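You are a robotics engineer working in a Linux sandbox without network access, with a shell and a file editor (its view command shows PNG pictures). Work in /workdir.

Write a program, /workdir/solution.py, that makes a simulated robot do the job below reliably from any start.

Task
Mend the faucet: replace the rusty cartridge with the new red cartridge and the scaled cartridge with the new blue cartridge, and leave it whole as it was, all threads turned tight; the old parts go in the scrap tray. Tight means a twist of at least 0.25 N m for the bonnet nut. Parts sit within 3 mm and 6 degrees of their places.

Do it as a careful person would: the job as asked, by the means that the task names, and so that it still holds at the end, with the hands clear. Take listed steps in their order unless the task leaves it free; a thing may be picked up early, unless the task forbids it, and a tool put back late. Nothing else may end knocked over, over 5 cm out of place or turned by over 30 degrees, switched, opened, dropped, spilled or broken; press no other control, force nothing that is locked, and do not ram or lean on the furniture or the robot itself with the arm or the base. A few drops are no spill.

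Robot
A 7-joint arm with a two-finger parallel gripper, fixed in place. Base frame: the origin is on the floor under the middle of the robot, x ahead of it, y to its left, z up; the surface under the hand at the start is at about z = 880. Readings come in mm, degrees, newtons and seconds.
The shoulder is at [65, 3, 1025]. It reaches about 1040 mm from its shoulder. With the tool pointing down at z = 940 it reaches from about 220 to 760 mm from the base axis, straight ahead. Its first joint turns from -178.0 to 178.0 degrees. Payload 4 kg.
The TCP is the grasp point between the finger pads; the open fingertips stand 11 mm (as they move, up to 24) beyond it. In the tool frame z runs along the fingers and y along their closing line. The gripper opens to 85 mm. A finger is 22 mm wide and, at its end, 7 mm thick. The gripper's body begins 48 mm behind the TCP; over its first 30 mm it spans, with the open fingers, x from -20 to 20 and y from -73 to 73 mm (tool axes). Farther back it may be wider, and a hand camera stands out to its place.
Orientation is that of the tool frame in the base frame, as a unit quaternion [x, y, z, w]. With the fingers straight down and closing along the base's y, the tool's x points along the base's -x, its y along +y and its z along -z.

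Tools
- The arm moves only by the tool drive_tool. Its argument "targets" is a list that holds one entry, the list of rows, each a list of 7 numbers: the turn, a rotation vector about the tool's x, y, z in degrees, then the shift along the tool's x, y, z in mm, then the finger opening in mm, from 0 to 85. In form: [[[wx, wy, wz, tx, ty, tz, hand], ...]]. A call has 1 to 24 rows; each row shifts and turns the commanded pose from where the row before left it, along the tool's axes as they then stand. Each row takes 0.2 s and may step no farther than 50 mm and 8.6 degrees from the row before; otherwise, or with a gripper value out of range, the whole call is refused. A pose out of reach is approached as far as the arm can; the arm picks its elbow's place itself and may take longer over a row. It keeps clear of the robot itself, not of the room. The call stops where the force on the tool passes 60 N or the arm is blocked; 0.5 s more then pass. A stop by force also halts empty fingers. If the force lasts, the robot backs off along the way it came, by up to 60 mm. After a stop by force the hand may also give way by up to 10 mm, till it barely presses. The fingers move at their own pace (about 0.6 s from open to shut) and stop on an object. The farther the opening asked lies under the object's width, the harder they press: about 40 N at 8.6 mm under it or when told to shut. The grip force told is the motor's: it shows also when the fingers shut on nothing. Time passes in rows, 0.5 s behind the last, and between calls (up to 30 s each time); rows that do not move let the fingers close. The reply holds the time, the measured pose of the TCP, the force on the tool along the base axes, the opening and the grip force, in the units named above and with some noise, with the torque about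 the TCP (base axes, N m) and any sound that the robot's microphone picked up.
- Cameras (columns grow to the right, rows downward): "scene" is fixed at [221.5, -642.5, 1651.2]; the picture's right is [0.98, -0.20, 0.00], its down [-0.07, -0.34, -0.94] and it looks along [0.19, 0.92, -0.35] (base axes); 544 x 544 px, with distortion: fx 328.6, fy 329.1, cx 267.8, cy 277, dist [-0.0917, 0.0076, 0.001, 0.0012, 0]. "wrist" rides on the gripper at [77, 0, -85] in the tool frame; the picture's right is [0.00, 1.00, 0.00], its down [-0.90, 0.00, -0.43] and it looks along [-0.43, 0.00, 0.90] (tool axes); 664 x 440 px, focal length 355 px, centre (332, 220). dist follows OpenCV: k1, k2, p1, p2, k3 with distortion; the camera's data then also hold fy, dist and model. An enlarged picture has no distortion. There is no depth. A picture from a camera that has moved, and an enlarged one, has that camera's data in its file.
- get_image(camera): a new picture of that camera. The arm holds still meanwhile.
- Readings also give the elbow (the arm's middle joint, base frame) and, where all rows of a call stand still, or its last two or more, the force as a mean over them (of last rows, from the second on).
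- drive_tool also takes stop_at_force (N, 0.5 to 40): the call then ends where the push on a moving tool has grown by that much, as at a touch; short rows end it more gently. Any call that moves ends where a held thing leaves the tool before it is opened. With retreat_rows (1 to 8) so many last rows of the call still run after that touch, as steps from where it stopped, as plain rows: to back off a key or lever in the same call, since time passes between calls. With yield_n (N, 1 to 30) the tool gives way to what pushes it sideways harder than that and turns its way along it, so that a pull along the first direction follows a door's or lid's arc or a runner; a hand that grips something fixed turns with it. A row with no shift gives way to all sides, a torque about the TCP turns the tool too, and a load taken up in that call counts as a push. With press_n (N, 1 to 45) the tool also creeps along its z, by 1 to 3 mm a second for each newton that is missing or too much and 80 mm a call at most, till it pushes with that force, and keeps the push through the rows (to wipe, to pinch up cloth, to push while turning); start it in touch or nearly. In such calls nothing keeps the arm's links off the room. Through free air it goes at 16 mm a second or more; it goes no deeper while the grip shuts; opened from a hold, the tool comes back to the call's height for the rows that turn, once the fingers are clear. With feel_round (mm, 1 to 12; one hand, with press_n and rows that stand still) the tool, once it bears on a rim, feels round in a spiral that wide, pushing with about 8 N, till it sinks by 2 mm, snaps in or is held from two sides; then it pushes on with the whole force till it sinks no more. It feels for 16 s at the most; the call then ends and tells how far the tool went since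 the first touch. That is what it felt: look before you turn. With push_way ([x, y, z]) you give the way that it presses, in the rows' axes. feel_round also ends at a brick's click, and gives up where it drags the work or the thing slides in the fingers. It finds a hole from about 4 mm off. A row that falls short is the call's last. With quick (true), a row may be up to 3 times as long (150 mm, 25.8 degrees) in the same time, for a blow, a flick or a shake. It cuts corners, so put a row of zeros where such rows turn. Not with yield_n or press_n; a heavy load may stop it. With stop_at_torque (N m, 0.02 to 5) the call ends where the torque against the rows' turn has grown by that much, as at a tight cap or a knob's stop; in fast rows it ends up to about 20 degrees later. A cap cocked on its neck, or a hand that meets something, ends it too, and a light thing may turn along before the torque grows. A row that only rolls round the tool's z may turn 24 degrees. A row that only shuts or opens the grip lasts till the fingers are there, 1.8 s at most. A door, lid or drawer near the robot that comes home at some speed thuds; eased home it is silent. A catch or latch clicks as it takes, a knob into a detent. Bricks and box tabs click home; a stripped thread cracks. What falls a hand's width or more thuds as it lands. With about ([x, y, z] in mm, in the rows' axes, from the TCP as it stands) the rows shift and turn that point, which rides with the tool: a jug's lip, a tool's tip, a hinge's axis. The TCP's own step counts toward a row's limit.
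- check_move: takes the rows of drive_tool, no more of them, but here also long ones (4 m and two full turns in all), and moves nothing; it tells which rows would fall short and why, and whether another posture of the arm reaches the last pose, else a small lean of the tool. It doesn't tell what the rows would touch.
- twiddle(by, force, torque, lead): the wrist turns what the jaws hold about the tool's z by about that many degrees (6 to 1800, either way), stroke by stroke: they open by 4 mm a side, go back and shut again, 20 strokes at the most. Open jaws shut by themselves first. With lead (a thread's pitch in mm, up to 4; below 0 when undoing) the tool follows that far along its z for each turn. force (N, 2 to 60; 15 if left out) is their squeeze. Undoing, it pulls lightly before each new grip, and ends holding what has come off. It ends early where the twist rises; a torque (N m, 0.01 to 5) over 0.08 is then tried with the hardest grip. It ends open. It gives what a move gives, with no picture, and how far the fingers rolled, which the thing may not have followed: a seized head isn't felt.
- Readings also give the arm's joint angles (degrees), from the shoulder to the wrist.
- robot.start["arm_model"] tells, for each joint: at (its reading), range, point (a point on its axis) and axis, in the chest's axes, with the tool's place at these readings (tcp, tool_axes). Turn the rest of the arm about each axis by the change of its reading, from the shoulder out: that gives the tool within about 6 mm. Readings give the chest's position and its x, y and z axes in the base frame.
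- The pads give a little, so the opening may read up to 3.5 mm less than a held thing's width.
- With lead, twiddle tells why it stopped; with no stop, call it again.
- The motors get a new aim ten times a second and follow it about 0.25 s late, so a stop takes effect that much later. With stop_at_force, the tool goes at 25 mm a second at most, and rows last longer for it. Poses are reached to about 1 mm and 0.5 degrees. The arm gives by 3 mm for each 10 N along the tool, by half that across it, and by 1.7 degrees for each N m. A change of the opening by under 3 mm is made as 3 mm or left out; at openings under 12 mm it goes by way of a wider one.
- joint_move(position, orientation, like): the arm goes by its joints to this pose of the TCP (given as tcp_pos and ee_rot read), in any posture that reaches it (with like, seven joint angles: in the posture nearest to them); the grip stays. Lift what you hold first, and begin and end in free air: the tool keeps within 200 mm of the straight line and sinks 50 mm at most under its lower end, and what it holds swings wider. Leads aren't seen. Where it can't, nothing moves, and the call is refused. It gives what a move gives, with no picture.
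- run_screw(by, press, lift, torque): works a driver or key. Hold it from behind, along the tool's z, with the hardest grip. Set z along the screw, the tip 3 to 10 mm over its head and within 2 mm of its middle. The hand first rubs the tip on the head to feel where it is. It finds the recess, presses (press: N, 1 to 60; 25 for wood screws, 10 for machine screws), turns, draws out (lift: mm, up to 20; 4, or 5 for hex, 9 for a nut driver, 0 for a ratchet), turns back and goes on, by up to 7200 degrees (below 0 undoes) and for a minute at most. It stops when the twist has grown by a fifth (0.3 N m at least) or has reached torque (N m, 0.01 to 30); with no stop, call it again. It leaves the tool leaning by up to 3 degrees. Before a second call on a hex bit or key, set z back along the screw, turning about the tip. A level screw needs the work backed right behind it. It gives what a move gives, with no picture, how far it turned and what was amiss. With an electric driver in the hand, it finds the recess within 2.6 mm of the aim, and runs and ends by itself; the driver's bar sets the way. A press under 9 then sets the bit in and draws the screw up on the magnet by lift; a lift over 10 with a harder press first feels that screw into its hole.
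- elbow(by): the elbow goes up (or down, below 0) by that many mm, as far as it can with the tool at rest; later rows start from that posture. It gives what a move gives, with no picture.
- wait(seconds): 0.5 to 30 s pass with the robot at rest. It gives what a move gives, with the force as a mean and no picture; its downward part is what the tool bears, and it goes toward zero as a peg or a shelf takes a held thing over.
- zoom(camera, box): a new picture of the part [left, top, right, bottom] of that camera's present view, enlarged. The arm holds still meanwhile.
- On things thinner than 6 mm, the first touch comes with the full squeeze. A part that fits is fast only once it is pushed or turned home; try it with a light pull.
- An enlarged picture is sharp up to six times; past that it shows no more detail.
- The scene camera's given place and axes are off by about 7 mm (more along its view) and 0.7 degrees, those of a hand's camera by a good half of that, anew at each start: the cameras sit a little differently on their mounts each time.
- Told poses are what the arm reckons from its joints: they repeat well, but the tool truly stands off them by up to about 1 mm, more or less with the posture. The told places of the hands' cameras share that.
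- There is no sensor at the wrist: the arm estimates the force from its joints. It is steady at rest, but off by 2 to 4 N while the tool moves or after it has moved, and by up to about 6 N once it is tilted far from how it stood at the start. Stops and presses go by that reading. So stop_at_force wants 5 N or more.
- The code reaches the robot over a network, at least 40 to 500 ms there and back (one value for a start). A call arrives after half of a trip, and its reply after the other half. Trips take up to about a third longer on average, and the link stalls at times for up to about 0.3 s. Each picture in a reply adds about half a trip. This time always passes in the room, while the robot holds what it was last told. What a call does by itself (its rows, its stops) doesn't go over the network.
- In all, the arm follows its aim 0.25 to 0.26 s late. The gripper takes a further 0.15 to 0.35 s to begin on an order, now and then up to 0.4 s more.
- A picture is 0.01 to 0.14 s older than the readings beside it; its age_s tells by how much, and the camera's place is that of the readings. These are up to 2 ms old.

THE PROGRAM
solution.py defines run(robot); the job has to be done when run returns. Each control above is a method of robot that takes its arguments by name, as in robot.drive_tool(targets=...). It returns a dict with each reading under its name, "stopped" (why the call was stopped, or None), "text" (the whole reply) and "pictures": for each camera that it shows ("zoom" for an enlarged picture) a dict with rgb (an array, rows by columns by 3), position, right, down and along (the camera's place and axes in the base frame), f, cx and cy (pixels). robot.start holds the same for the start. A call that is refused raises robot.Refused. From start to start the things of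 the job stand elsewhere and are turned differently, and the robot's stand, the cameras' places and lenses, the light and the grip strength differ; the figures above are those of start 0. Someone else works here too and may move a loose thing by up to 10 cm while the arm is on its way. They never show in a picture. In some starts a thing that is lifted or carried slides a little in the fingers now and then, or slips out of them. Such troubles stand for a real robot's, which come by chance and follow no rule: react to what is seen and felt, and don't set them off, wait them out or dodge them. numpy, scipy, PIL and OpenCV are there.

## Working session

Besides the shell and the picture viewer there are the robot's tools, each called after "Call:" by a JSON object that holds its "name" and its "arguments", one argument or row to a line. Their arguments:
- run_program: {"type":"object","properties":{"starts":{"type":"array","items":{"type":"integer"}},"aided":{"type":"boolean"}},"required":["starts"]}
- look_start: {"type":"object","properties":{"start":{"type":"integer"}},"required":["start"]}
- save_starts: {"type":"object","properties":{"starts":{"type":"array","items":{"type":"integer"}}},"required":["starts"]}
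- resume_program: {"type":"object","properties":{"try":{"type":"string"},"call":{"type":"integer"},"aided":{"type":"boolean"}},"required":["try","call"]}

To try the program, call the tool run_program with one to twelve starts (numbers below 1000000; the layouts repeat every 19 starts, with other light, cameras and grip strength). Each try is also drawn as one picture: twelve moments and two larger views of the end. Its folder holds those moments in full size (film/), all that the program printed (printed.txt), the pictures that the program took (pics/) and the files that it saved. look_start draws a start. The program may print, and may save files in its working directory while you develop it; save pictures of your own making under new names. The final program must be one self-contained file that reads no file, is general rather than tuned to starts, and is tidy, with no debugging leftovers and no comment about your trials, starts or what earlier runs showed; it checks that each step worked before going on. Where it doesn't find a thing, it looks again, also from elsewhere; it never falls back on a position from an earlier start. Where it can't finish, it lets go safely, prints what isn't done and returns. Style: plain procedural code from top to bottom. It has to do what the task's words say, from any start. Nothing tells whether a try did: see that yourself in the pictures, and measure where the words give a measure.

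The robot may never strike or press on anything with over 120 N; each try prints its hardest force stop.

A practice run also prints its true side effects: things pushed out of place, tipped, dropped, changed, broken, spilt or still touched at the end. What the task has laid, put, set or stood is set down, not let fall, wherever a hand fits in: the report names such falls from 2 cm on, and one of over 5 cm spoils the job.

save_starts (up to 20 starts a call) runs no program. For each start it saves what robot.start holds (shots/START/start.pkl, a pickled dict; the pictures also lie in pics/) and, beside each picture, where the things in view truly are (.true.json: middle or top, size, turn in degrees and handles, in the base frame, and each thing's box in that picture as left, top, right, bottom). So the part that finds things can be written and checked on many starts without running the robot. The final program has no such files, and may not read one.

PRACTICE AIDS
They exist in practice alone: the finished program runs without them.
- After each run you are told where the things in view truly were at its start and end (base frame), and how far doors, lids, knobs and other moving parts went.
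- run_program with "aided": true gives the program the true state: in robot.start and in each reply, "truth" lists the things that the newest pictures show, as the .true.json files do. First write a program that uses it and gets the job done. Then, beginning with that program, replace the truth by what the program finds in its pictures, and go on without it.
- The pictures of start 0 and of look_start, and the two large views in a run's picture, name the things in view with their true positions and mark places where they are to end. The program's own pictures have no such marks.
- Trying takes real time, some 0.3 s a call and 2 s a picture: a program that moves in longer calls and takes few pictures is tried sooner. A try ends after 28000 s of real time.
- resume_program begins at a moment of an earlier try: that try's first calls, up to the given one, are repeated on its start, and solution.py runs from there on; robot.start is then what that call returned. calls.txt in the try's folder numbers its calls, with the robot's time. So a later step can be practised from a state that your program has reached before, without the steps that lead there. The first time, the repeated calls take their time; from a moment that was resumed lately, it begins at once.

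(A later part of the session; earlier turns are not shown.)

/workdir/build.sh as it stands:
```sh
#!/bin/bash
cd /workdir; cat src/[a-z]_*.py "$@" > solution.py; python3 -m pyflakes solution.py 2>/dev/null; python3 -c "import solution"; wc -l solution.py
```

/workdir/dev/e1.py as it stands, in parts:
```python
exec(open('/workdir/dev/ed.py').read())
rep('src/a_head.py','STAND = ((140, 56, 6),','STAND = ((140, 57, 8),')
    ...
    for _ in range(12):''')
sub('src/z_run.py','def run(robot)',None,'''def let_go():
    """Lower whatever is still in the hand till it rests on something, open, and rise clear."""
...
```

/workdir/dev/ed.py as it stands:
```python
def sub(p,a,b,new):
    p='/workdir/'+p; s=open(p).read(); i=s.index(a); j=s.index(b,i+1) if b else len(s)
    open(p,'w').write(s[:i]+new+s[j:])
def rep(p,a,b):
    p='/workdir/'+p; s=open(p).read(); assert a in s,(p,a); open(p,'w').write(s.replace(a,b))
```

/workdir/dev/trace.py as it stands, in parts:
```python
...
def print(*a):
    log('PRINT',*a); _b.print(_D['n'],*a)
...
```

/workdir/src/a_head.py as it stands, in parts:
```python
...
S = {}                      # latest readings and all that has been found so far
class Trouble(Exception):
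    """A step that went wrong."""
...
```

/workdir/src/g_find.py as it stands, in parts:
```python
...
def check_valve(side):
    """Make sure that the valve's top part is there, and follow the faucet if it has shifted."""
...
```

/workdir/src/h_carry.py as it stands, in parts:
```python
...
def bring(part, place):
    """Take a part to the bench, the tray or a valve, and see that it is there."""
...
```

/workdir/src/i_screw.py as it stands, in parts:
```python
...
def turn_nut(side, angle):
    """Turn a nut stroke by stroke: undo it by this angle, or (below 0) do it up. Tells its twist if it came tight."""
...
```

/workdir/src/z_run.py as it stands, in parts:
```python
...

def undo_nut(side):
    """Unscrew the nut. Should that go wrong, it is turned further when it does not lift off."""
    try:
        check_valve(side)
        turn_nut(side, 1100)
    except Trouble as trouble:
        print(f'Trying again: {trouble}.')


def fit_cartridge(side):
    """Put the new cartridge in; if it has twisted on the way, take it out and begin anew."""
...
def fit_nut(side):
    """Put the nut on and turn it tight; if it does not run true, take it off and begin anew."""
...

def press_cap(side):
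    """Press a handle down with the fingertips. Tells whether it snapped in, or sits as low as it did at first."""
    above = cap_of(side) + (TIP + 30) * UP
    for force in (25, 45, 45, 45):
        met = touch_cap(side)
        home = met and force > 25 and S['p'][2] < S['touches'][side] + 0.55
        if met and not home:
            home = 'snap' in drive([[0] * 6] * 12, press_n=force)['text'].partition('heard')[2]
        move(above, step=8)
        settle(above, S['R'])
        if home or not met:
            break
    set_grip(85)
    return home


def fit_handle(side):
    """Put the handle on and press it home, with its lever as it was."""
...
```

View /workdir/v/y.png

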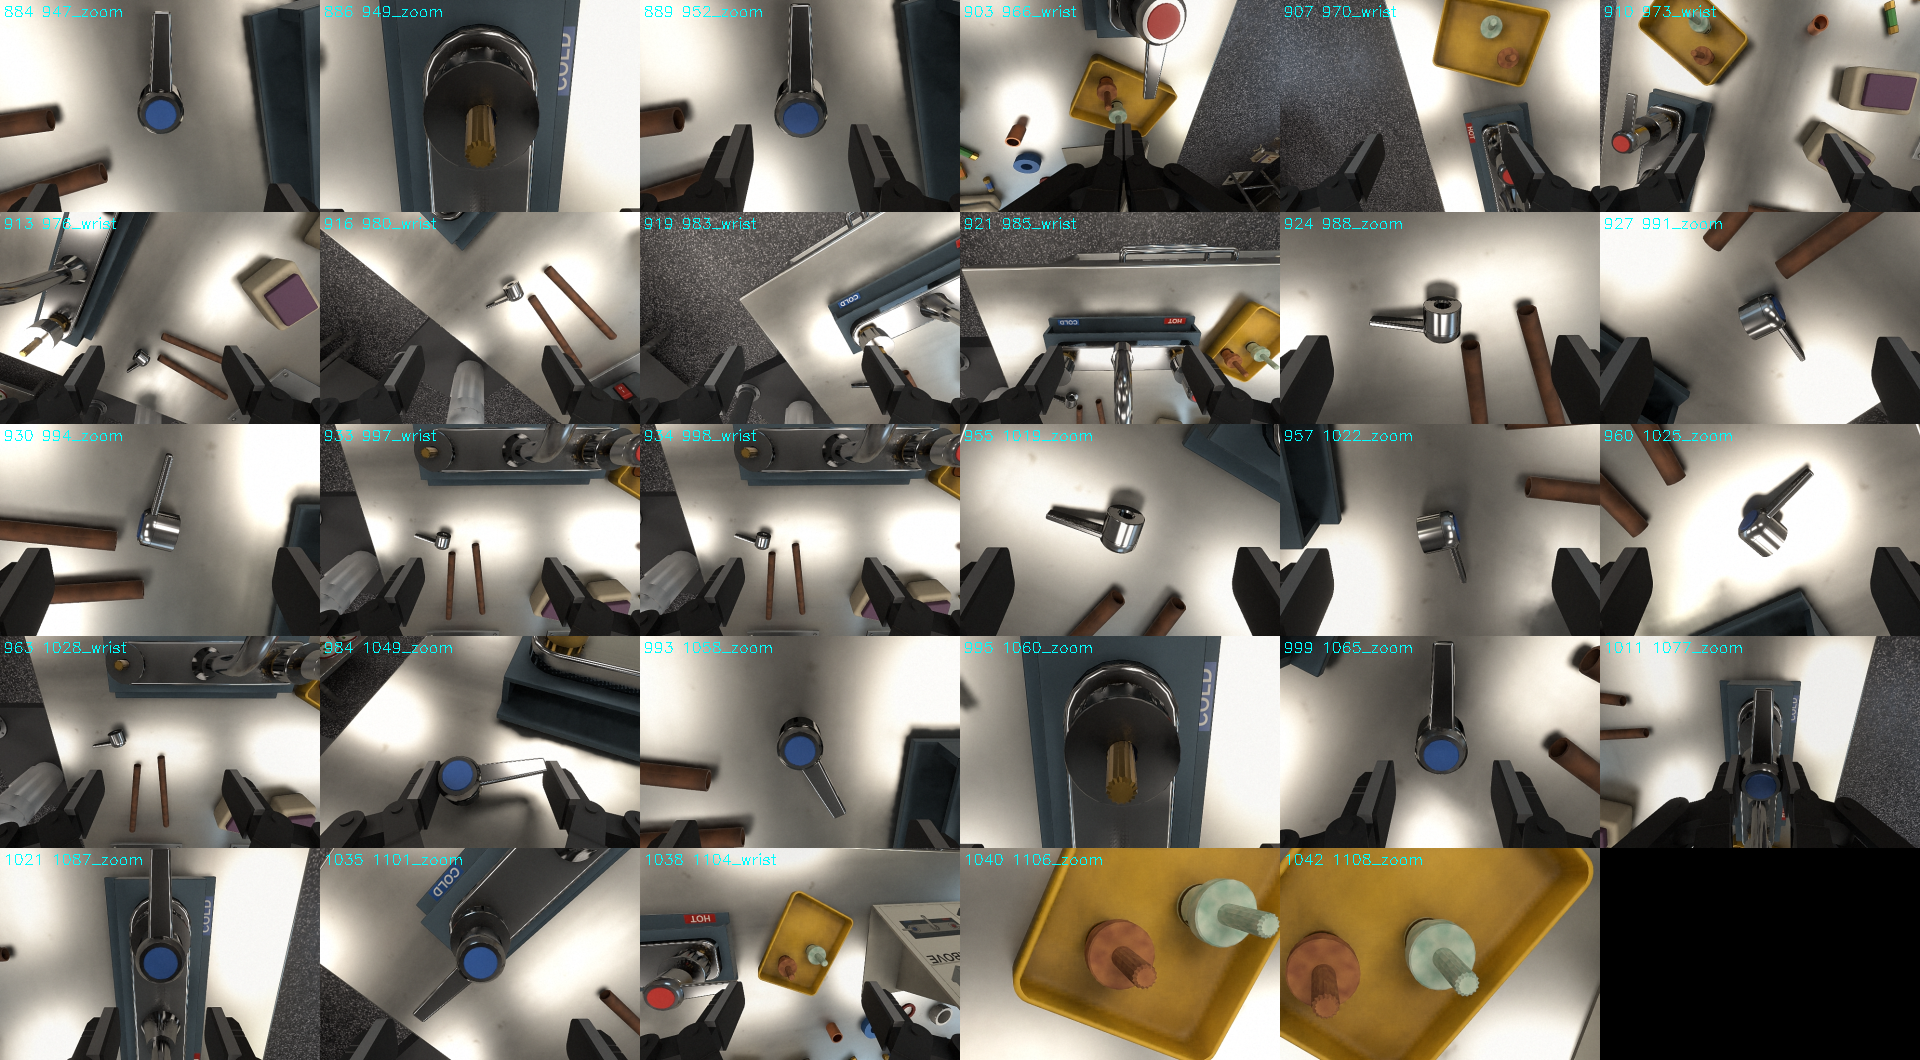

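```bash
cd /workdir && python3 - <<'E'
exec(open('dev/ed.py').read())
rep('src/z_run.py','''def undo_nut(side):
    """Unscrew the nut. Should that go wrong, it is turned further when it does not lift off."""
    try:
        check_valve(side)
        turn_nut(side, 1100)
    except Trouble as trouble:
        print(f'Trying again: {trouble}.')
''','''def take_nut_off(side):
    """Unscrew the nut and put it aside. Should the turning go wrong, it is turned further when it does not lift off."""
    try:
        check_valve(side)
        turn_nut(side, 1100)
    except Trouble as trouble:
        print(f'Trying again: {trouble}.')
    bring(S['valves'][side]['nut'], 'bench')
''')
rep('src/z_run.py','''def press_cap(side):''','''def stays_straight(cartridge):
    """Whether the cartridge is still straight under its tight nut. A bad sight of it is taken anew."""
    for _ in range(2):
        try:
            if abs(twist_of(cartridge)) <= 4.5:
                return True
        except Trouble as trouble:
            print(f'Trying again: {trouble}.')
    return False


def close_valve(side):
    """Fit the cartridge and its nut; if the cartridge has turned under the nut, take both off and begin anew."""
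    cartridge = S['valves'][side]['new']
    for again in range(3):
        if again:
            print(f"Trying again: the {cartridge['name']} has turned under its nut.")
            take_nut_off(side)
        fit_cartridge(side)
        fit_nut(side)
        if stays_straight(cartridge):
            return
    raise Trouble(f"the {cartridge['name']} does not stay straight")


def press_cap(side):''')
rep('src/z_run.py','''    undo_nut(side)
    bring(valve['nut'], 'bench')
    bring(valve['old'], 'tray')
    fit_cartridge(side)
    fit_nut(side)
    fit_handle(side)''','''    take_nut_off(side)
    bring(valve['old'], 'tray')
    close_valve(side)
    fit_handle(side)''')
E
cat > dev/y17.py <<'E'


# ---- harness: print each twist, and force one redo per valve
_tw=twist_of
def twist_of(part):
    a=_tw(part); print('twist',part['name'],a,'under nut' if S['valves'][part['side']]['nut']['place']==part['side'] else 'bare'); return a
_ss=stays_straight; _done=set()
def stays_straight(c):
    ok=_ss(c)
    if c['name'] not in _done: _done.add(c['name']); return False
    return ok
E
./build.sh dev/y17.py; awk 'length>130' src/z_run.py
```

```text
1996 solution.py
```

Call:
{"name": "run_program", "arguments": {
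  "starts": [1602,1700,1714],
  "aided": true
}}

```text
start 1602: the program ran to its end; ended at 2097 s after 1370 calls; force stops 0; side effects: none; picture: runs/078_start1602/film.png
truly, at the start (base frame, mm): red cartridge middle [241.0, -84.0, 915.0], turned 93.0 degrees; blue cartridge middle [299.0, -7.0, 915.0], turned 173.0 degrees; bonnet nut middle [535.0, -217.0, 970.0], turned 135.0 degrees; hot lever handle middle [550.0, -232.0, 1009.0], turned 135.0 degrees; bonnet nut middle [391.0, -73.0, 970.0], turned 135.0 degrees; cold lever handle middle [376.0, -58.0, 1009.0], turned 135.0 degrees; faucet scrap top [590.0, -373.0, 884.0], turned 148.0 degrees; faucet stand middle [474.0, -134.0, 985.0], turned 135.0 degrees
truly, at the end (base frame, mm): bonnet nut middle [535.0, -217.0, 970.0], turned 148.0 degrees; hot lever handle middle [550.0, -232.0, 1009.0], turned 135.0 degrees; bonnet nut middle [391.0, -73.0, 970.0], turned 172.0 degrees; cold lever handle middle [376.0, -58.0, 1009.0], turned 135.0 degrees; rusty cartridge middle [577.0, -363.0, 919.0], turned 120.0 degrees; scaled cartridge middle [625.0, -352.0, 919.0], turned 140.0 degrees; faucet scrap top [590.0, -373.0, 884.0], turned 148.0 degrees; scrap tray middle [590.0, -373.0, 895.0], turned 148.0 degrees; copper coupling middle [546.0, -509.0, 896.0], turned -20.0 degrees; faucet stand middle [474.0, -134.0, 985.0], turned 135.0 degrees; thread tape spool middle [607.0, -591.0, 888.0], turned 18.0 degrees; tool battery middle [333.0, -438.0, 910.0], turned -62.0 degrees; tool battery middle [403.0, -544.0, 910.0], turned -36.0 degrees; thirty amp fuse middle [495.0, -625.0, 887.0], turned -13.0 degrees; trap washer middle [688.0, -646.0, 882.0], turned -105.0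 degrees; faucet leaflet middle [884.0, -573.0, 1013.0], turned 127.0 degrees
truly, parts that move: drain drawer slides from 0 (shut) to 344 (open) mm: 0 at the start, 0 to 0 on the way, 0 at the end; tape drawer slides from 0 (shut) to 344 (open) mm: 0 at the start, 0 to 0 on the way, 0 at the end
twist red cartridge 0.0 bare
The hot bonnet nut is tight, at about 0.70 N m.
twist red cartridge -0.5 under nut
Trying again: the red cartridge has turned under its nut.
twist red cartridge -0.5 bare
The hot bonnet nut is tight, at about 0.69 N m.
twist red cartridge -0.5 under nut
twist blue cartridge -1.0 bare
The cold bonnet nut is tight, at about 0.72 N m.
twist blue cartridge -1.5 under nut
Trying again: the blue cartridge has turned under its nut.
twist blue cartridge -0.5 bare
The cold bonnet nut is tight, at about 0.72 N m.
twist blue cartridge -1.5 under nut
Both cartridges are replaced, the faucet is whole again and the old parts are in the scrap tray.

start 1700: the program ran to its end; ended at 2600 s after 1515 calls; force stops 0; side effects: none; picture: runs/078_start1700/film.png
truly, at the start (base frame, mm): red cartridge middle [400.0, -252.0, 915.0], turned -135.0 degrees; blue cartridge middle [242.0, -482.0, 915.0], turned 17.0 degrees; bonnet nut middle [375.0, -532.0, 970.0], turned 90.0 degrees; hot lever handle middle [375.0, -553.0, 1009.0], turned 90.0 degrees; bonnet nut middle [375.0, -328.0, 970.0], turned 90.0 degrees; cold lever handle middle [375.0, -307.0, 1009.0], turned 90.0 degrees; faucet scrap top [342.0, -663.0, 884.0], turned 95.0 degrees
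truly, at the end (base frame, mm): bonnet nut middle [375.0, -531.0, 970.0], turned 87.0 degrees; hot lever handle middle [375.0, -553.0, 1009.0], turned 90.0 degrees; bonnet nut middle [374.0, -328.0, 970.0], turned 125.0 degrees; cold lever handle middle [374.0, -306.0, 1009.0], turned 91.0 degrees; rusty cartridge middle [305.0, -648.0, 919.0], turned 40.0 degrees; scaled cartridge middle [374.0, -666.0, 919.0], turned -54.0 degrees; faucet scrap top [342.0, -663.0, 884.0], turned 95.0 degrees; scrap tray middle [342.0, -663.0, 895.0], turned 95.0 degrees; faucet stand middle [390.0, -430.0, 985.0], turned 90.0 degrees; copper coupling middle [175.0, -746.0, 896.0], turned -65.0 degrees; tool battery middle [75.0, -545.0, 910.0], turned -107.0 degrees; thread tape spool middle [161.0, -847.0, 888.0], turned -27.0 degrees; tool battery middle [50.0, -670.0, 910.0], turned -81.0 degrees; faucet leaflet middle [374.0, -977.0, 1013.0], turned 90.0 degrees; trap washer middle [179.0, -943.0, 882.0], turned -150.0 degrees; copper pipe piece middle [100.0, -377.0, 887.0], turned 4.0 degrees
truly, parts that move: drain drawer slides from 0 (shut) to 344 (open) mm: 0 at the start, 0 to 0 on the way, 0 at the end
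Trying again: the hot handle did not come along.
Trying again: the red cartridge has moved.
twist red cartridge 1.0 bare
The hot bonnet nut is tight, at about 0.63 N m.
twist red cartridge 0.0 under nut
Trying again: the red cartridge has turned under its nut.
Trying again: the hot bonnet nut did not come along.
twist red cartridge -1.0 bare
The hot bonnet nut is tight, at about 0.71 N m.
twist red cartridge -1.5 under nut
twist blue cartridge 0.5 bare
The cold bonnet nut is tight, at about 0.65 N m.
twist blue cartridge 0.0 under nut
Trying again: the blue cartridge has turned under its nut.
twist blue cartridge 0.5 bare
The cold bonnet nut is tight, at about 0.63 N m.
twist blue cartridge 0.0 under nut
Both cartridges are replaced, the faucet is whole again and the old parts are in the scrap tray.

start 1714: the program ran to its end; ended at 2406 s after 1565 calls; force stops 0; side effects: none; picture: runs/078_start1714/film.png
truly, at the start (base frame, mm): red cartridge middle [334.0, -57.0, 915.0], turned -166.0 degrees; blue cartridge middle [256.0, -167.0, 915.0], turned -114.0 degrees; bonnet nut middle [535.0, -287.0, 970.0], turned 135.0 degrees; hot lever handle middle [550.0, -303.0, 1009.0], turned 135.0 degrees; bonnet nut middle [391.0, -144.0, 970.0], turned 135.0 degrees; cold lever handle middle [376.0, -128.0, 1009.0], turned 135.0 degrees; faucet scrap top [662.0, -354.0, 884.0], turned 117.0 degrees; faucet stand middle [474.0, -205.0, 985.0], turned 135.0 degrees; copper pipe piece middle [231.0, -373.0, 887.0], turned 49.0 degrees; copper pipe piece middle [168.0, -338.0, 887.0], turned 38.0 degrees
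truly, at the end (base frame, mm): red cartridge middle [535.0, -288.0, 979.0], turned 134.0 degrees; bonnet nut middle [535.0, -287.0, 970.0], turned -76.0 degrees; hot lever handle middle [550.0, -303.0, 1010.0], turned 135.0 degrees; bonnet nut middle [391.0, -144.0, 970.0], turned 125.0 degrees; cold lever handle middle [376.0, -128.0, 1009.0], turned 135.0 degrees; rusty cartridge middle [623.0, -355.0, 919.0], turned 140.0 degrees; scaled cartridge middle [688.0, -320.0, 919.0], turned 120.0 degrees; faucet scrap top [662.0, -354.0, 884.0], turned 117.0 degrees; scrap tray middle [662.0, -354.0, 895.0], turned 117.0 degrees; faucet stand middle [474.0, -205.0, 985.0], turned 135.0 degrees; drain drawer middle [552.0, -303.0, 761.0], slid to 0.0 (shut 0.0, open 344.0); copper coupling middle [546.0, -580.0, 896.0], turned -20.0 degrees; thread tape spool middle [607.0, -662.0, 888.0], turned 18.0 degrees; tool battery middle [333.0, -509.0, 910.0], turned -62.0 degrees; faucet leaflet middle [899.0, -628.0, 1013.0], turned 130.0 degrees; tool battery middle [403.0, -615.0, 910.0], turned -36.0 degrees
truly, parts that move: drain drawer slides from 0 (shut) to 344 (open) mm: 0 at the start, 0 to 0 on the way, 0 at the end; tape drawer slides from 0 (shut) to 344 (open) mm: 0 at the start, 0 to 0 on the way, 0 at the end
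twist red cartridge 0.0 bare
Trying again: the hot bonnet nut has slid in the fingers.
Trying again: the hot bonnet nut slipped out of the fingers.
The hot bonnet nut is tight, at about 0.69 N m.
twist red cartridge 0.0 under nut
Trying again: the red cartridge has turned under its nut.
twist red cartridge -1.0 bare
The hot bonnet nut is tight, at about 0.66 N m.
twist red cartridge -1.0 under nut
twist blue cartridge 0.5 bare
The cold bonnet nut is tight, at about 0.64 N m.
twist blue cartridge -1.0 under nut
Trying again: the blue cartridge has turned under its nut.
Trying again: the cold bonnet nut did not come along.
twist blue cartridge -1.0 bare
The cold bonnet nut is tight, at about 0.76 N m.
twist blue cartridge -1.5 under nut
Both cartridges are replaced, the faucet is whole again and the old parts are in the scrap tray.
```

```bash
cd /workdir && ./build.sh
```

```text
1985 solution.py
```

```bash
cd /workdir && cp solution.py old/solution_final_079.py && rm -rf old/src_079 && cp -r src old/src_079 && diff old/solution_final_068.py solution.py; grep -n "truth\|open(\|pickle\|harness" solution.py; python3 /tmp/unused.py 2>/dev/null | tail -5
```

```text
1837,1838c1837,1838
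< def undo_nut(side):
<     """Unscrew the nut. Should that go wrong, it is turned further when it does not lift off."""
---
> def take_nut_off(side):
>     """Unscrew the nut and put it aside. Should the turning go wrong, it is turned further when it does not lift off."""
1843a1844
>     bring(S['valves'][side]['nut'], 'bench')
1877a1879,1903
> def stays_straight(cartridge):
>     """Whether the cartridge is still straight under its tight nut. A bad sight of it is taken anew."""
>     for _ in range(2):
>         try:
>             if abs(twist_of(cartridge)) <= 4.5:
>                 return True
>         except Trouble as trouble:
>             print(f'Trying again: {trouble}.')
>     return False
> 
> 
> def close_valve(side):
>     """Fit the cartridge and its nut; if the cartridge has turned under the nut, take both off and begin anew."""
>     cartridge = S['valves'][side]['new']
>     for again in range(3):
>         if again:
>             print(f"Trying again: the {cartridge['name']} has turned under its nut.")
>             take_nut_off(side)
>         fit_cartridge(side)
>         fit_nut(side)
>         if stays_straight(cartridge):
>             return
>     raise Trouble(f"the {cartridge['name']} does not stay straight")
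> 
> 
1913,1914c1939
<     undo_nut(side)
<     bring(valve['nut'], 'bench')
---
>     take_nut_off(side)
1916,1917c1941
<     fit_cartridge(side)
<     fit_nut(side)
---
>     close_valve(side)
unused ['run']
dups []
```

Call:
{"name": "run_program", "arguments": {
  "starts": [1800,1801,1802,1803,1804,1805,1806,1807,1808,1809,1810,1811],
  "aided": false
}}

```text
start 1800: the program ran to its end; ended at 1185 s after 827 calls; force stops 0; side effects: none; picture: runs/079_start1800/film.png
truly, at the start (base frame, mm): red cartridge middle [263.0, 40.0, 915.0], turned -134.0 degrees; blue cartridge middle [184.0, 298.0, 915.0], turned -22.0 degrees; bonnet nut middle [532.0, 175.0, 970.0], turned -180.0 degrees; hot lever handle middle [553.0, 175.0, 1009.0], turned -180.0 degrees; bonnet nut middle [328.0, 175.0, 970.0], turned -180.0 degrees; cold lever handle middle [307.0, 175.0, 1009.0], turned -180.0 degrees; rusty cartridge middle [532.0, 175.0, 979.0], turned -180.0 degrees; scaled cartridge middle [328.0, 175.0, 979.0], turned -180.0 degrees; faucet scrap top [654.0, 165.0, 884.0], turned 177.0 degrees; copper pipe piece middle [377.0, -100.0, 887.0], turned 94.0 degrees; copper pipe piece middle [308.0, -120.0, 887.0], turned 83.0 degrees; tool battery middle [545.0, -125.0, 910.0], turned -17.0 degrees; faucet stand middle [430.0, 190.0, 985.0], turned -180.0 degrees; tool battery middle [670.0, -150.0, 910.0], turned 9.0 degrees; scrap tray middle [654.0, 165.0, 895.0], turned 177.0 degrees; copper coupling middle [746.0, -25.0, 896.0], turned 25.0 degrees
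truly, at the end (base frame, mm): bonnet nut middle [532.0, 175.0, 970.0], turned -177.0 degrees; hot lever handle middle [553.0, 174.0, 1009.0], turned 179.0 degrees; bonnet nut middle [328.0, 175.0, 970.0], turned -173.0 degrees; cold lever handle middle [307.0, 175.0, 1010.0], turned 180.0 degrees; rusty cartridge middle [635.0, 128.0, 919.0], turned 180.0 degrees; scaled cartridge middle [638.0, 204.0, 919.0], turned 140.0 degrees; faucet scrap top [654.0, 165.0, 884.0], turned 177.0 degrees; scrap tray middle [654.0, 165.0, 895.0], turned 177.0 degrees; faucet stand middle [430.0, 190.0, 985.0], turned 180.0 degrees; drain drawer middle [554.0, 176.0, 761.0], slid to 0.0 (shut 0.0, open 344.0); faucet leaflet middle [962.0, 186.0, 1013.0], turned 178.0 degrees; tool battery middle [545.0, -125.0, 910.0], turned -17.0 degrees; tool battery middle [670.0, -150.0, 910.0], turned 9.0 degrees; thirty amp fuse middle [791.0, -142.0, 887.0], turned 32.0 degrees
truly, parts that move: drain drawer slides from 0 (shut) to 344 (open) mm: 0 at the start, 0 to 0 on the way, 0 at the end; tape drawer slides from 0 (shut) to 344 (open) mm: 0 at the start, 0 to 0 on the way, 0 at the end
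The hot bonnet nut is tight, at about 0.72 N m.
The cold bonnet nut is tight, at about 0.65 N m.
Both cartridges are replaced, the faucet is whole again and the old parts are in the scrap tray.

start 1801: the program ran to its end; ended at 1317 s after 859 calls; force stops 0; side effects: none; picture: runs/079_start1801/film.png
truly, at the start (base frame, mm): red cartridge middle [299.0, 259.0, 915.0], turned -52.0 degrees; blue cartridge middle [234.0, 266.0, 915.0], turned 85.0 degrees; bonnet nut middle [582.0, 175.0, 970.0], turned -180.0 degrees; hot lever handle middle [603.0, 175.0, 1009.0], turned -180.0 degrees; bonnet nut middle [378.0, 175.0, 970.0], turned -180.0 degrees; cold lever handle middle [357.0, 175.0, 1009.0], turned -180.0 degrees; rusty cartridge middle [582.0, 175.0, 979.0], turned -180.0 degrees; faucet scrap top [701.0, 166.0, 884.0], turned 173.0 degrees; faucet stand middle [480.0, 190.0, 985.0], turned -180.0 degrees; copper pipe piece middle [427.0, -100.0, 887.0], turned 94.0 degrees; copper pipe piece middle [358.0, -120.0, 887.0], turned 83.0 degrees; tool battery middle [595.0, -125.0, 910.0], turned -17.0 degrees; scrap tray middle [701.0, 166.0, 895.0], turned 173.0 degrees
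truly, at the end (base frame, mm): red cartridge middle [582.0, 175.0, 979.0], turned 0.0 degrees; bonnet nut middle [582.0, 175.0, 970.0], turned -172.0 degrees; hot lever handle middle [603.0, 175.0, 1009.0], turned 179.0 degrees; bonnet nut middle [378.0, 175.0, 970.0], turned -174.0 degrees; cold lever handle middle [357.0, 175.0, 1009.0], turned -180.0 degrees; rusty cartridge middle [679.0, 133.0, 919.0], turned -180.0 degrees; scaled cartridge middle [686.0, 205.0, 919.0], turned 140.0 degrees; faucet scrap top [701.0, 166.0, 884.0], turned 173.0 degrees; scrap tray middle [701.0, 166.0, 895.0], turned 173.0 degrees; faucet stand middle [480.0, 190.0, 985.0], turned -180.0 degrees; copper coupling middle [796.0, -25.0, 896.0], turned 25.0 degrees; faucet leaflet middle [1026.0, 196.0, 1013.0], turned -180.0 degrees; tool battery middle [595.0, -125.0, 910.0], turned -17.0 degrees; thread tape spool middle [897.0, -39.0, 888.0], turned 63.0 degrees; tool battery middle [720.0, -150.0, 910.0], turned 9.0 degrees; thirty amp fuse middle [841.0, -142.0, 887.0], turned 32.0 degrees
truly, parts that move: drain drawer slides from 0 (shut) to 344 (open) mm: 0 at the start, 0 to 0 on the way, 0 at the end
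The hot bonnet nut is tight, at about 0.65 N m.
The cold bonnet nut is tight, at about 0.69 N m.
Both cartridges are replaced, the faucet is whole again and the old parts are in the scrap tray.

start 1802: the program ran to its end; ended at 1559 s after 880 calls; force stops 0; side effects: none; picture: runs/079_start1802/film.png
truly, at the start (base frame, mm): red cartridge middle [198.0, 361.0, 915.0], turned -57.0 degrees; blue cartridge middle [245.0, 144.0, 915.0], turned 136.0 degrees; bonnet nut middle [532.0, 275.0, 970.0], turned -180.0 degrees; hot lever handle middle [553.0, 275.0, 1009.0], turned -180.0 degrees; bonnet nut middle [328.0, 275.0, 970.0], turned -180.0 degrees; cold lever handle middle [307.0, 275.0, 1009.0], turned -180.0 degrees; faucet scrap top [657.0, 271.0, 884.0], turned -176.0 degrees; faucet stand middle [430.0, 290.0, 985.0], turned -180.0 degrees; copper pipe piece middle [377.0, 0.0, 887.0], turned 94.0 degrees; copper pipe piece middle [308.0, -20.0, 887.0], turned 83.0 degrees; tool battery middle [545.0, -25.0, 910.0], turned -17.0 degrees; tool battery middle [670.0, -50.0, 910.0], turned 9.0 degrees; scrap tray middle [657.0, 271.0, 895.0], turned -176.0 degrees
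truly, at the end (base frame, mm): red cartridge middle [532.0, 275.0, 979.0], turned 179.0 degrees; bonnet nut middle [532.0, 275.0, 970.0], turned 180.0 degrees; hot lever handle middle [553.0, 275.0, 1009.0], turned 179.0 degrees; bonnet nut middle [328.0, 275.0, 970.0], turned -171.0 degrees; cold lever handle middle [307.0, 275.0, 1009.0], turned -180.0 degrees; rusty cartridge middle [644.0, 233.0, 919.0], turned 180.0 degrees; scaled cartridge middle [637.0, 305.0, 919.0], turned 160.0 degrees; faucet scrap top [657.0, 271.0, 884.0], turned -176.0 degrees; scrap tray middle [657.0, 271.0, 895.0], turned -176.0 degrees; faucet stand middle [430.0, 290.0, 985.0], turned -180.0 degrees; copper coupling middle [746.0, 75.0, 896.0], turned 25.0 degrees; tool battery middle [545.0, -25.0, 910.0], turned -17.0 degrees; thread tape spool middle [847.0, 61.0, 888.0], turned 63.0 degrees; tool battery middle [670.0, -50.0, 910.0], turned 9.0 degrees; faucet leaflet middle [1021.0, 254.0, 1013.0], turned -180.0 degrees; thirty amp fuse middle [791.0, -42.0, 887.0], turned 32.0 degrees
truly, parts that move: drain drawer slides from 0 (shut) to 344 (open) mm: 0 at the start, 0 to 0 on the way, 0 at the end
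The hot bonnet nut is tight, at about 0.83 N m.
Trying again: the hot handle has moved.
Trying again: the hot handle has moved.
The cold bonnet nut is tight, at about 0.64 N m.
Both cartridges are replaced, the faucet is whole again and the old parts are in the scrap tray.

start 1803: the program ran to its end; ended at 1490 s after 855 calls; force stops 0; side effects: none; picture: runs/079_start1803/film.png
truly, at the start (base frame, mm): red cartridge middle [313.0, 189.0, 915.0], turned 13.0 degrees; blue cartridge middle [200.0, 207.0, 915.0], turned 178.0 degrees; bonnet nut middle [394.0, 429.0, 970.0], turned -135.0 degrees; hot lever handle middle [409.0, 444.0, 1009.0], turned -135.0 degrees; bonnet nut middle [250.0, 285.0, 970.0], turned -135.0 degrees; cold lever handle middle [235.0, 270.0, 1009.0], turned -135.0 degrees; faucet scrap top [526.0, 502.0, 884.0], turned -160.0 degrees; copper pipe piece middle [444.0, 62.0, 887.0], turned 128.0 degrees; copper pipe piece middle [479.0, 125.0, 887.0], turned 139.0 degrees; faucet stand middle [311.0, 368.0, 985.0], turned -135.0 degrees; tool battery middle [615.0, 226.0, 910.0], turned 28.0 degrees
truly, at the end (base frame, mm): bonnet nut middle [394.0, 429.0, 970.0], turned -15.0 degrees; hot lever handle middle [409.0, 444.0, 1009.0], turned -136.0 degrees; bonnet nut middle [250.0, 285.0, 970.0], turned -124.0 degrees; cold lever handle middle [235.0, 270.0, 1009.0], turned -136.0 degrees; rusty cartridge middle [520.0, 461.0, 919.0], turned -140.0 degrees; scaled cartridge middle [498.0, 529.0, 919.0], turned -120.0 degrees; faucet scrap top [526.0, 502.0, 884.0], turned -160.0 degrees; scrap tray middle [526.0, 502.0, 895.0], turned -160.0 degrees; faucet stand middle [311.0, 368.0, 985.0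], turned -135.0 degrees; copper coupling middle [687.0, 439.0, 896.0], turned 70.0 degrees; drain drawer middle [409.0, 445.0, 761.0], slid to 0.0 (shut 0.0, open 344.0); thread tape spool middle [768.0, 501.0, 888.0], turned 108.0 degrees; tool battery middle [615.0, 226.0, 910.0], turned 28.0 degrees; tool battery middle [721.0, 297.0, 910.0], turned 54.0 degrees; faucet leaflet middle [732.0, 743.0, 1013.0], turned -131.0 degrees; thirty amp fuse middle [802.0, 388.0, 887.0], turned 77.0 degrees
truly, parts that move: drain drawer slides from 0 (shut) to 344 (open) mm: 0 at the start, 0 to 0 on the way, 0 at the end
Trying again: the hot bonnet nut has slid in the fingers.
The hot bonnet nut is tight, at about 0.77 N m.
The cold bonnet nut is tight, at about 0.69 N m.
Both cartridges are replaced, the faucet is whole again and the old parts are in the scrap tray.

start 1804: the program ran to its end; ended at 1322 s after 836 calls; force stops 0; side effects: none; picture: runs/079_start1804/film.png
truly, at the start (base frame, mm): red cartridge middle [497.0, 446.0, 915.0], turned -26.0 degrees; blue cartridge middle [506.0, 204.0, 915.0], turned -36.0 degrees; bonnet nut middle [582.0, 325.0, 970.0], turned -180.0 degrees; hot lever handle middle [603.0, 325.0, 1009.0], turned -180.0 degrees; bonnet nut middle [378.0, 325.0, 970.0], turned -180.0 degrees; cold lever handle middle [357.0, 325.0, 1009.0], turned -180.0 degrees; faucet scrap top [733.0, 319.0, 884.0], turned 153.0 degrees; copper pipe piece middle [427.0, 50.0, 887.0], turned 94.0 degrees; copper pipe piece middle [358.0, 30.0, 887.0], turned 83.0 degrees; tool battery middle [595.0, 25.0, 910.0], turned -17.0 degrees; tool battery middle [720.0, 0.0, 910.0], turned 9.0 degrees
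truly, at the end (base frame, mm): bonnet nut middle [582.0, 325.0, 970.0], turned -174.0 degrees; hot lever handle middle [603.0, 325.0, 1009.0], turned 180.0 degrees; bonnet nut middle [378.0, 324.0, 970.0], turned 155.0 degrees; cold lever handle middle [357.0, 324.0, 1009.0], turned -180.0 degrees; rusty cartridge middle [700.0, 293.0, 919.0], turned 160.0 degrees; scaled cartridge middle [747.0, 312.0, 919.0], turned 159.0 degrees; faucet scrap top [733.0, 319.0, 884.0], turned 153.0 degrees; scrap tray middle [733.0, 319.0, 895.0], turned 153.0 degrees; copper coupling middle [796.0, 125.0, 896.0], turned 25.0 degrees; faucet stand middle [480.0, 340.0, 985.0], turned -180.0 degrees; thread tape spool middle [897.0, 111.0, 888.0], turned 63.0 degrees; drain drawer middle [604.0, 326.0, 761.0], slid to 0.0 (shut 0.0, open 344.0); tool battery middle [720.0, 0.0, 910.0], turned 9.0 degrees; tool battery middle [595.0, 25.0, 910.0], turned -17.0 degrees; thirty amp fuse middle [841.0, 8.0, 887.0], turned 32.0 degrees; trap washer middle [993.0, 129.0, 882.0], turned -60.0 degrees
truly, parts that move: drain drawer slides from 0 (shut) to 344 (open) mm: 0 at the start, 0 to 0 on the way, 0 at the end; tape drawer slides from 0 (shut) to 344 (open) mm: 0 at the start, 0 to 0 on the way, 0 at the end
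The hot bonnet nut is tight, at about 0.63 N m.
The cold bonnet nut is tight, at about 0.77 N m.
Both cartridges are replaced, the faucet is whole again and the old parts are in the scrap tray.

start 1805: the program ran to its end; ended at 1469 s after 852 calls; force stops 0; side effects: none; picture: runs/079_start1805/film.png
truly, at the start (base frame, mm): red cartridge middle [368.0, 52.0, 915.0], turned 35.0 degrees; blue cartridge middle [291.0, 80.0, 915.0], turned 96.0 degrees; bonnet nut middle [532.0, 175.0, 970.0], turned -180.0 degrees; hot lever handle middle [553.0, 175.0, 1009.0], turned 180.0 degrees; bonnet nut middle [328.0, 175.0, 970.0], turned -180.0 degrees; cold lever handle middle [307.0, 175.0, 1009.0], turned 180.0 degrees; faucet scrap top [717.0, 168.0, 884.0], turned -172.0 degrees; faucet stand middle [430.0, 190.0, 985.0], turned 180.0 degrees
truly, at the end (base frame, mm): red cartridge middle [532.0, 175.0, 979.0], turned -1.0 degrees; bonnet nut middle [532.0, 175.0, 970.0], turned 171.0 degrees; hot lever handle middle [553.0, 174.0, 1009.0], turned 179.0 degrees; bonnet nut middle [328.0, 175.0, 970.0], turned -178.0 degrees; cold lever handle middle [307.0, 175.0, 1009.0], turned -180.0 degrees; rusty cartridge middle [706.0, 128.0, 919.0], turned 180.0 degrees; scaled cartridge middle [696.0, 200.0, 919.0], turned 140.0 degrees; faucet scrap top [717.0, 168.0, 884.0], turned -172.0 degrees; scrap tray middle [717.0, 168.0, 895.0], turned -172.0 degrees; faucet stand middle [430.0, 190.0, 985.0], turned 180.0 degrees; copper coupling middle [746.0, -25.0, 896.0], turned 25.0 degrees; thread tape spool middle [847.0, -39.0, 888.0], turned 63.0 degrees; tool battery middle [545.0, -125.0, 910.0], turned -17.0 degrees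; tool battery middle [670.0, -150.0, 910.0], turned 9.0 degrees; faucet leaflet middle [1021.0, 206.0, 1013.0], turned -179.0 degrees; trap washer middle [943.0, -21.0, 882.0], turned -60.0 degrees
truly, parts that move: drain drawer slides from 0 (shut) to 344 (open) mm: 0 at the start, 0 to 0 on the way, 0 at the end
The hot bonnet nut is tight, at about 0.68 N m.
The cold bonnet nut is tight, at about 0.67 N m.
Both cartridges are replaced, the faucet is whole again and the old parts are in the scrap tray.

start 1806: the program ran to its end; ended at 1605 s after 881 calls; force stops 0; side effects: none; picture: runs/079_start1806/film.png
truly, at the start (base frame, mm): red cartridge middle [114.0, -248.0, 915.0], turned 133.0 degrees; blue cartridge middle [177.0, -234.0, 915.0], turned -42.0 degrees; bonnet nut middle [175.0, -532.0, 970.0], turned 90.0 degrees; hot lever handle middle [175.0, -553.0, 1009.0], turned 90.0 degrees; bonnet nut middle [175.0, -328.0, 970.0], turned 90.0 degrees; cold lever handle middle [175.0, -307.0, 1009.0], turned 90.0 degrees; faucet scrap top [101.0, -642.0, 884.0], turned 89.0 degrees; faucet stand middle [190.0, -430.0, 985.0], turned 90.0 degrees
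truly, at the end (base frame, mm): bonnet nut middle [175.0, -532.0, 970.0], turned 77.0 degrees; hot lever handle middle [174.0, -554.0, 1009.0], turned 89.0 degrees; bonnet nut middle [175.0, -329.0, 970.0], turned 96.0 degrees; cold lever handle middle [175.0, -307.0, 1010.0], turned 90.0 degrees; rusty cartridge middle [62.0, -624.0, 919.0], turned 80.0 degrees; scaled cartridge middle [139.0, -642.0, 919.0], turned 40.0 degrees; faucet scrap top [101.0, -642.0, 884.0], turned 89.0 degrees; scrap tray middle [101.0, -642.0, 895.0], turned 89.0 degrees; copper coupling middle [-25.0, -746.0, 896.0], turned -65.0 degrees; faucet stand middle [190.0, -430.0, 985.0], turned 90.0 degrees; drain drawer middle [176.0, -554.0, 761.0], slid to 0.0 (shut 0.0, open 344.0); thread tape spool middle [-39.0, -847.0, 888.0], turned -27.0 degrees; tool battery middle [-125.0, -545.0, 910.0], turned -107.0 degrees; tool battery middle [-150.0, -670.0, 910.0], turned -81.0 degrees; thirty amp fuse middle [-142.0, -791.0, 887.0], turned -58.0 degrees; faucet leaflet middle [177.0, -993.0, 1013.0], turned 89.0 degrees
truly, parts that move: drain drawer slides from 0 (shut) to 344 (open) mm: 0 at the start, 0 to 0 on the way, 0 at the end; tape drawer slides from 0 (shut) to 344 (open) mm: 0 at the start, 0 to 0 on the way, 0 at the end
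The hot bonnet nut is tight, at about 0.70 N m.
The cold bonnet nut is tight, at about 0.72 N m.
Trying again: the cold handle has moved.
Trying again: the cold handle has moved.
Both cartridges are replaced, the faucet is whole again and the old parts are in the scrap tray.

start 1807: the program ran to its end; ended at 1458 s after 880 calls; force stops 0; side effects: none; picture: runs/079_start1807/film.png
truly, at the start (base frame, mm): red cartridge middle [385.0, 50.0, 915.0], turned -107.0 degrees; blue cartridge middle [270.0, -52.0, 915.0], turned -120.0 degrees; bonnet nut middle [570.0, -181.0, 970.0], turned 135.0 degrees; hot lever handle middle [586.0, -197.0, 1009.0], turned 135.0 degrees; bonnet nut middle [427.0, -38.0, 970.0], turned 135.0 degrees; cold lever handle middle [411.0, -22.0, 1009.0], turned 135.0 degrees; scaled cartridge middle [427.0, -38.0, 979.0], turned 135.0 degrees; faucet scrap top [665.0, -317.0, 884.0], turned 149.0 degrees; faucet stand middle [509.0, -98.0, 985.0], turned 135.0 degrees
truly, at the end (base frame, mm): red cartridge middle [570.0, -182.0, 979.0], turned 135.0 degrees; bonnet nut middle [570.0, -182.0, 970.0], turned 137.0 degrees; hot lever handle middle [585.0, -197.0, 1009.0], turned 135.0 degrees; bonnet nut middle [427.0, -37.0, 970.0], turned 139.0 degrees; cold lever handle middle [411.0, -22.0, 1009.0], turned 134.0 degrees; rusty cartridge middle [634.0, -340.0, 919.0], turned 119.0 degrees; scaled cartridge middle [667.0, -276.0, 919.0], turned -180.0 degrees; faucet scrap top [665.0, -317.0, 884.0], turned 149.0 degrees; scrap tray middle [665.0, -317.0, 895.0], turned 149.0 degrees; copper coupling middle [581.0, -474.0, 896.0], turned -20.0 degrees; faucet stand middle [509.0, -99.0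, 985.0], turned 135.0 degrees; thread tape spool middle [643.0, -556.0, 888.0], turned 18.0 degrees; tool battery middle [368.0, -403.0, 910.0], turned -62.0 degrees; tool battery middle [439.0, -509.0, 910.0], turned -36.0 degrees; faucet leaflet middle [906.0, -520.0, 1013.0], turned 137.0 degrees; thirty amp fuse middle [530.0, -589.0, 887.0], turned -13.0 degrees
truly, parts that move: drain drawer slides from 0 (shut) to 344 (open) mm: 0 at the start, 0 to 0 on the way, 0 at the end
The hot bonnet nut is tight, at about 0.69 N m.
The cold bonnet nut is tight, at about 0.75 N m.
Both cartridges are replaced, the faucet is whole again and the old parts are in the scrap tray.

start 1808: the program ran to its end; ended at 1666 s after 920 calls; force stops 0; side effects: none; picture: runs/079_start1808/film.png
truly, at the start (base frame, mm): red cartridge middle [261.0, 75.0, 915.0], turned -14.0 degrees; blue cartridge middle [241.0, 140.0, 915.0], turned -11.0 degrees; bonnet nut middle [582.0, 25.0, 970.0], turned -180.0 degrees; hot lever handle middle [603.0, 25.0, 1009.0], turned -180.0 degrees; bonnet nut middle [378.0, 25.0, 970.0], turned -180.0 degrees; cold lever handle middle [357.0, 25.0, 1009.0], turned -180.0 degrees; faucet scrap top [718.0, -30.0, 884.0], turned 155.0 degrees; faucet stand middle [480.0, 40.0, 985.0], turned -180.0 degrees; copper pipe piece middle [427.0, -250.0, 887.0], turned 94.0 degrees; copper pipe piece middle [358.0, -270.0, 887.0], turned 83.0 degrees; scrap tray middle [718.0, -30.0, 895.0], turned 155.0 degrees
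truly, at the end (base frame, mm): bonnet nut middle [582.0, 25.0, 970.0], turned -174.0 degrees; hot lever handle middle [603.0, 25.0, 1009.0], turned 179.0 degrees; bonnet nut middle [379.0, 25.0, 970.0], turned -175.0 degrees; cold lever handle middle [357.0, 25.0, 1010.0], turned 179.0 degrees; rusty cartridge middle [689.0, -56.0, 919.0], turned -180.0 degrees; scaled cartridge middle [718.0, 9.0, 919.0], turned -162.0 degrees; faucet scrap top [718.0, -30.0, 884.0], turned 155.0 degrees; scrap tray middle [718.0, -30.0, 895.0], turned 155.0 degrees; copper coupling middle [796.0, -175.0, 896.0], turned 25.0 degrees; faucet stand middle [480.0, 40.0, 985.0], turned 180.0 degrees; thread tape spool middle [897.0, -189.0, 888.0], turned 63.0 degrees; tool battery middle [595.0, -275.0, 910.0], turned -17.0 degrees; tool battery middle [720.0, -300.0, 910.0], turned 9.0 degrees; thirty amp fuse middle [841.0, -292.0, 887.0], turned 32.0 degrees; faucet leaflet middle [1062.0, 35.0, 1013.0], turned -176.0 degrees; trap washer middle [993.0, -171.0, 882.0], turned -60.0 degrees
truly, parts that move: drain drawer slides from 0 (shut) to 344 (open) mm: 0 at the start, 0 to 0 on the way, 0 at the end; tape drawer slides from 0 (shut) to 344 (open) mm: 0 at the start, 0 to 0 on the way, 0 at the end
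Trying again: the red cartridge sits twisted.
The hot bonnet nut is tight, at about 0.58 N m.
Trying again: the scaled cartridge slipped out of the fingers.
The cold bonnet nut is tight, at about 0.72 N m.
Both cartridges are replaced, the faucet is whole again and the old parts are in the scrap tray.

start 1809: the program ran to its end; ended at 1525 s after 941 calls; force stops 0; side effects: none; picture: runs/079_start1809/film.png
truly, at the start (base frame, mm): red cartridge middle [334.0, -57.0, 915.0], turned -166.0 degrees; blue cartridge middle [256.0, -167.0, 915.0], turned -114.0 degrees; bonnet nut middle [535.0, -287.0, 970.0], turned 135.0 degrees; hot lever handle middle [550.0, -303.0, 1009.0], turned 135.0 degrees; bonnet nut middle [391.0, -144.0, 970.0], turned 135.0 degrees; cold lever handle middle [376.0, -128.0, 1009.0], turned 135.0 degrees; faucet scrap top [662.0, -354.0, 884.0], turned 117.0 degrees; faucet stand middle [474.0, -205.0, 985.0], turned 135.0 degrees; scrap tray middle [662.0, -354.0, 895.0], turned 117.0 degrees
truly, at the end (base frame, mm): bonnet nut middle [535.0, -287.0, 970.0], turned 138.0 degrees; hot lever handle middle [550.0, -303.0, 1009.0], turned 134.0 degrees; bonnet nut middle [391.0, -144.0, 970.0], turned 139.0 degrees; cold lever handle middle [376.0, -128.0, 1010.0], turned 136.0 degrees; rusty cartridge middle [623.0, -356.0, 919.0], turned 140.0 degrees; scaled cartridge middle [687.0, -323.0, 919.0], turned 120.0 degrees; faucet scrap top [662.0, -354.0, 884.0], turned 117.0 degrees; scrap tray middle [662.0, -354.0, 895.0], turned 117.0 degrees; faucet stand middle [474.0, -205.0, 985.0], turned 135.0 degrees; drain drawer middle [552.0, -303.0, 761.0], slid to 0.0 (shut 0.0, open 344.0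); copper coupling middle [546.0, -580.0, 896.0], turned -20.0 degrees; thread tape spool middle [607.0, -662.0, 888.0], turned 18.0 degrees; tool battery middle [333.0, -509.0, 910.0], turned -62.0 degrees; faucet leaflet middle [899.0, -628.0, 1013.0], turned 130.0 degrees; tool battery middle [403.0, -615.0, 910.0], turned -36.0 degrees
truly, parts that move: drain drawer slides from 0 (shut) to 344 (open) mm: 0 at the start, 0 to 0 on the way, 0 at the end; tape drawer slides from 0 (shut) to 344 (open) mm: 0 at the start, 0 to 0 on the way, 0 at the end
Trying again: the red cartridge slipped out of the fingers.
The hot bonnet nut is tight, at about 0.74 N m.
The cold bonnet nut is tight, at about 0.72 N m.
Both cartridges are replaced, the faucet is whole again and the old parts are in the scrap tray.

start 1810: the program ran to its end; ended at 1211 s after 833 calls; force stops 0; side effects: none; picture: runs/079_start1810/film.png
truly, at the start (base frame, mm): red cartridge middle [657.0, 308.0, 915.0], turned -166.0 degrees; blue cartridge middle [263.0, 155.0, 915.0], turned 108.0 degrees; bonnet nut middle [582.0, 225.0, 970.0], turned -180.0 degrees; hot lever handle middle [603.0, 225.0, 1009.0], turned -180.0 degrees; bonnet nut middle [378.0, 225.0, 970.0], turned -180.0 degrees; cold lever handle middle [357.0, 225.0, 1009.0], turned -180.0 degrees; faucet scrap top [725.0, 156.0, 884.0], turned -179.0 degrees; copper pipe piece middle [427.0, -50.0, 887.0], turned 94.0 degrees; faucet stand middle [480.0, 240.0, 985.0], turned -180.0 degrees; copper pipe piece middle [358.0, -70.0, 887.0], turned 83.0 degrees; tool battery middle [595.0, -75.0, 910.0], turned -17.0 degrees
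truly, at the end (base frame, mm): bonnet nut middle [581.0, 225.0, 970.0], turned 177.0 degrees; hot lever handle middle [603.0, 225.0, 1009.0], turned 179.0 degrees; bonnet nut middle [378.0, 225.0, 970.0], turned -171.0 degrees; cold lever handle middle [357.0, 225.0, 1009.0], turned -180.0 degrees; rusty cartridge middle [706.0, 121.0, 919.0], turned 160.0 degrees; scaled cartridge middle [706.0, 194.0, 919.0], turned -160.0 degrees; faucet scrap top [725.0, 156.0, 884.0], turned -179.0 degrees; scrap tray middle [725.0, 156.0, 895.0], turned -179.0 degrees; faucet stand middle [480.0, 241.0, 985.0], turned -180.0 degrees; copper coupling middle [796.0, 25.0, 896.0], turned 25.0 degrees; tool battery middle [595.0, -75.0, 910.0], turned -17.0 degrees; tool battery middle [720.0, -100.0, 910.0], turned 9.0 degrees; thread tape spool middle [897.0, 11.0, 888.0], turned 63.0 degrees; thirty amp fuse middle [841.0, -92.0, 887.0], turned 32.0 degrees; copper pipe piece middle [427.0, -50.0, 887.0], turned 94.0 degrees; trap washer middle [993.0, 29.0, 882.0], turned -60.0 degrees
truly, parts that move: drain drawer slides from 0 (shut) to 344 (open) mm: 0 at the start, 0 to 0 on the way, 0 at the end; tape drawer slides from 0 (shut) to 344 (open) mm: 0 at the start, 0 to 0 on the way, 0 at the end
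The hot bonnet nut is tight, at about 0.61 N m.
The cold bonnet nut is tight, at about 0.80 N m.
Both cartridges are replaced, the faucet is whole again and the old parts are in the scrap tray.

start 1811: the program ran to its end; ended at 1381 s after 852 calls; force stops 0; side effects: none; picture: runs/079_start1811/film.png
truly, at the start (base frame, mm): red cartridge middle [241.0, -84.0, 915.0], turned 93.0 degrees; blue cartridge middle [299.0, -7.0, 915.0], turned 173.0 degrees; bonnet nut middle [535.0, -217.0, 970.0], turned 135.0 degrees; hot lever handle middle [550.0, -232.0, 1009.0], turned 135.0 degrees; bonnet nut middle [391.0, -73.0, 970.0], turned 135.0 degrees; cold lever handle middle [376.0, -58.0, 1009.0], turned 135.0 degrees; rusty cartridge middle [535.0, -217.0, 979.0], turned 135.0 degrees; faucet scrap top [590.0, -373.0, 884.0], turned 148.0 degrees; faucet stand middle [474.0, -134.0, 985.0], turned 135.0 degrees; copper pipe piece middle [231.0, -302.0, 887.0], turned 49.0 degrees; copper pipe piece middle [168.0, -267.0, 887.0], turned 38.0 degrees; tool battery middle [333.0, -438.0, 910.0], turned -62.0 degrees; scrap tray middle [590.0, -373.0, 895.0], turned 148.0 degrees; tool battery middle [403.0, -544.0, 910.0], turned -36.0 degrees; copper coupling middle [546.0, -509.0, 896.0], turned -20.0 degrees
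truly, at the end (base frame, mm): bonnet nut middle [535.0, -217.0, 970.0], turned 141.0 degrees; hot lever handle middle [550.0, -232.0, 1009.0], turned 135.0 degrees; bonnet nut middle [391.0, -73.0, 970.0], turned 137.0 degrees; cold lever handle middle [376.0, -58.0, 1009.0], turned 135.0 degrees; rusty cartridge middle [576.0, -363.0, 919.0], turned 120.0 degrees; scaled cartridge middle [626.0, -352.0, 919.0], turned 140.0 degrees; faucet scrap top [591.0, -374.0, 884.0], turned 148.0 degrees; scrap tray middle [591.0, -374.0, 895.0], turned 148.0 degrees; copper coupling middle [546.0, -509.0, 896.0], turned -20.0 degrees; faucet stand middle [474.0, -134.0, 985.0], turned 135.0 degrees; thread tape spool middle [607.0, -591.0, 888.0], turned 18.0 degrees; tool battery middle [333.0, -438.0, 910.0], turned -62.0 degrees; tool battery middle [403.0, -544.0, 910.0], turned -36.0 degrees; thirty amp fuse middle [495.0, -625.0, 887.0], turned -13.0 degrees; trap washer middle [688.0, -646.0, 882.0], turned -105.0 degrees; faucet leaflet middle [884.0, -573.0, 1013.0], turned 127.0 degrees
truly, parts that move: drain drawer slides from 0 (shut) to 344 (open) mm: 0 at the start, 0 to 0 on the way, 0 at the end; tape drawer slides from 0 (shut) to 344 (open) mm: 0 at the start, 0 to 0 on the way, 0 at the end
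The hot bonnet nut is tight, at about 0.69 N m.
The cold bonnet nut is tight, at about 0.72 N m.
Both cartridges are replaced, the faucet is whole again and the old parts are in the scrap tray.
```

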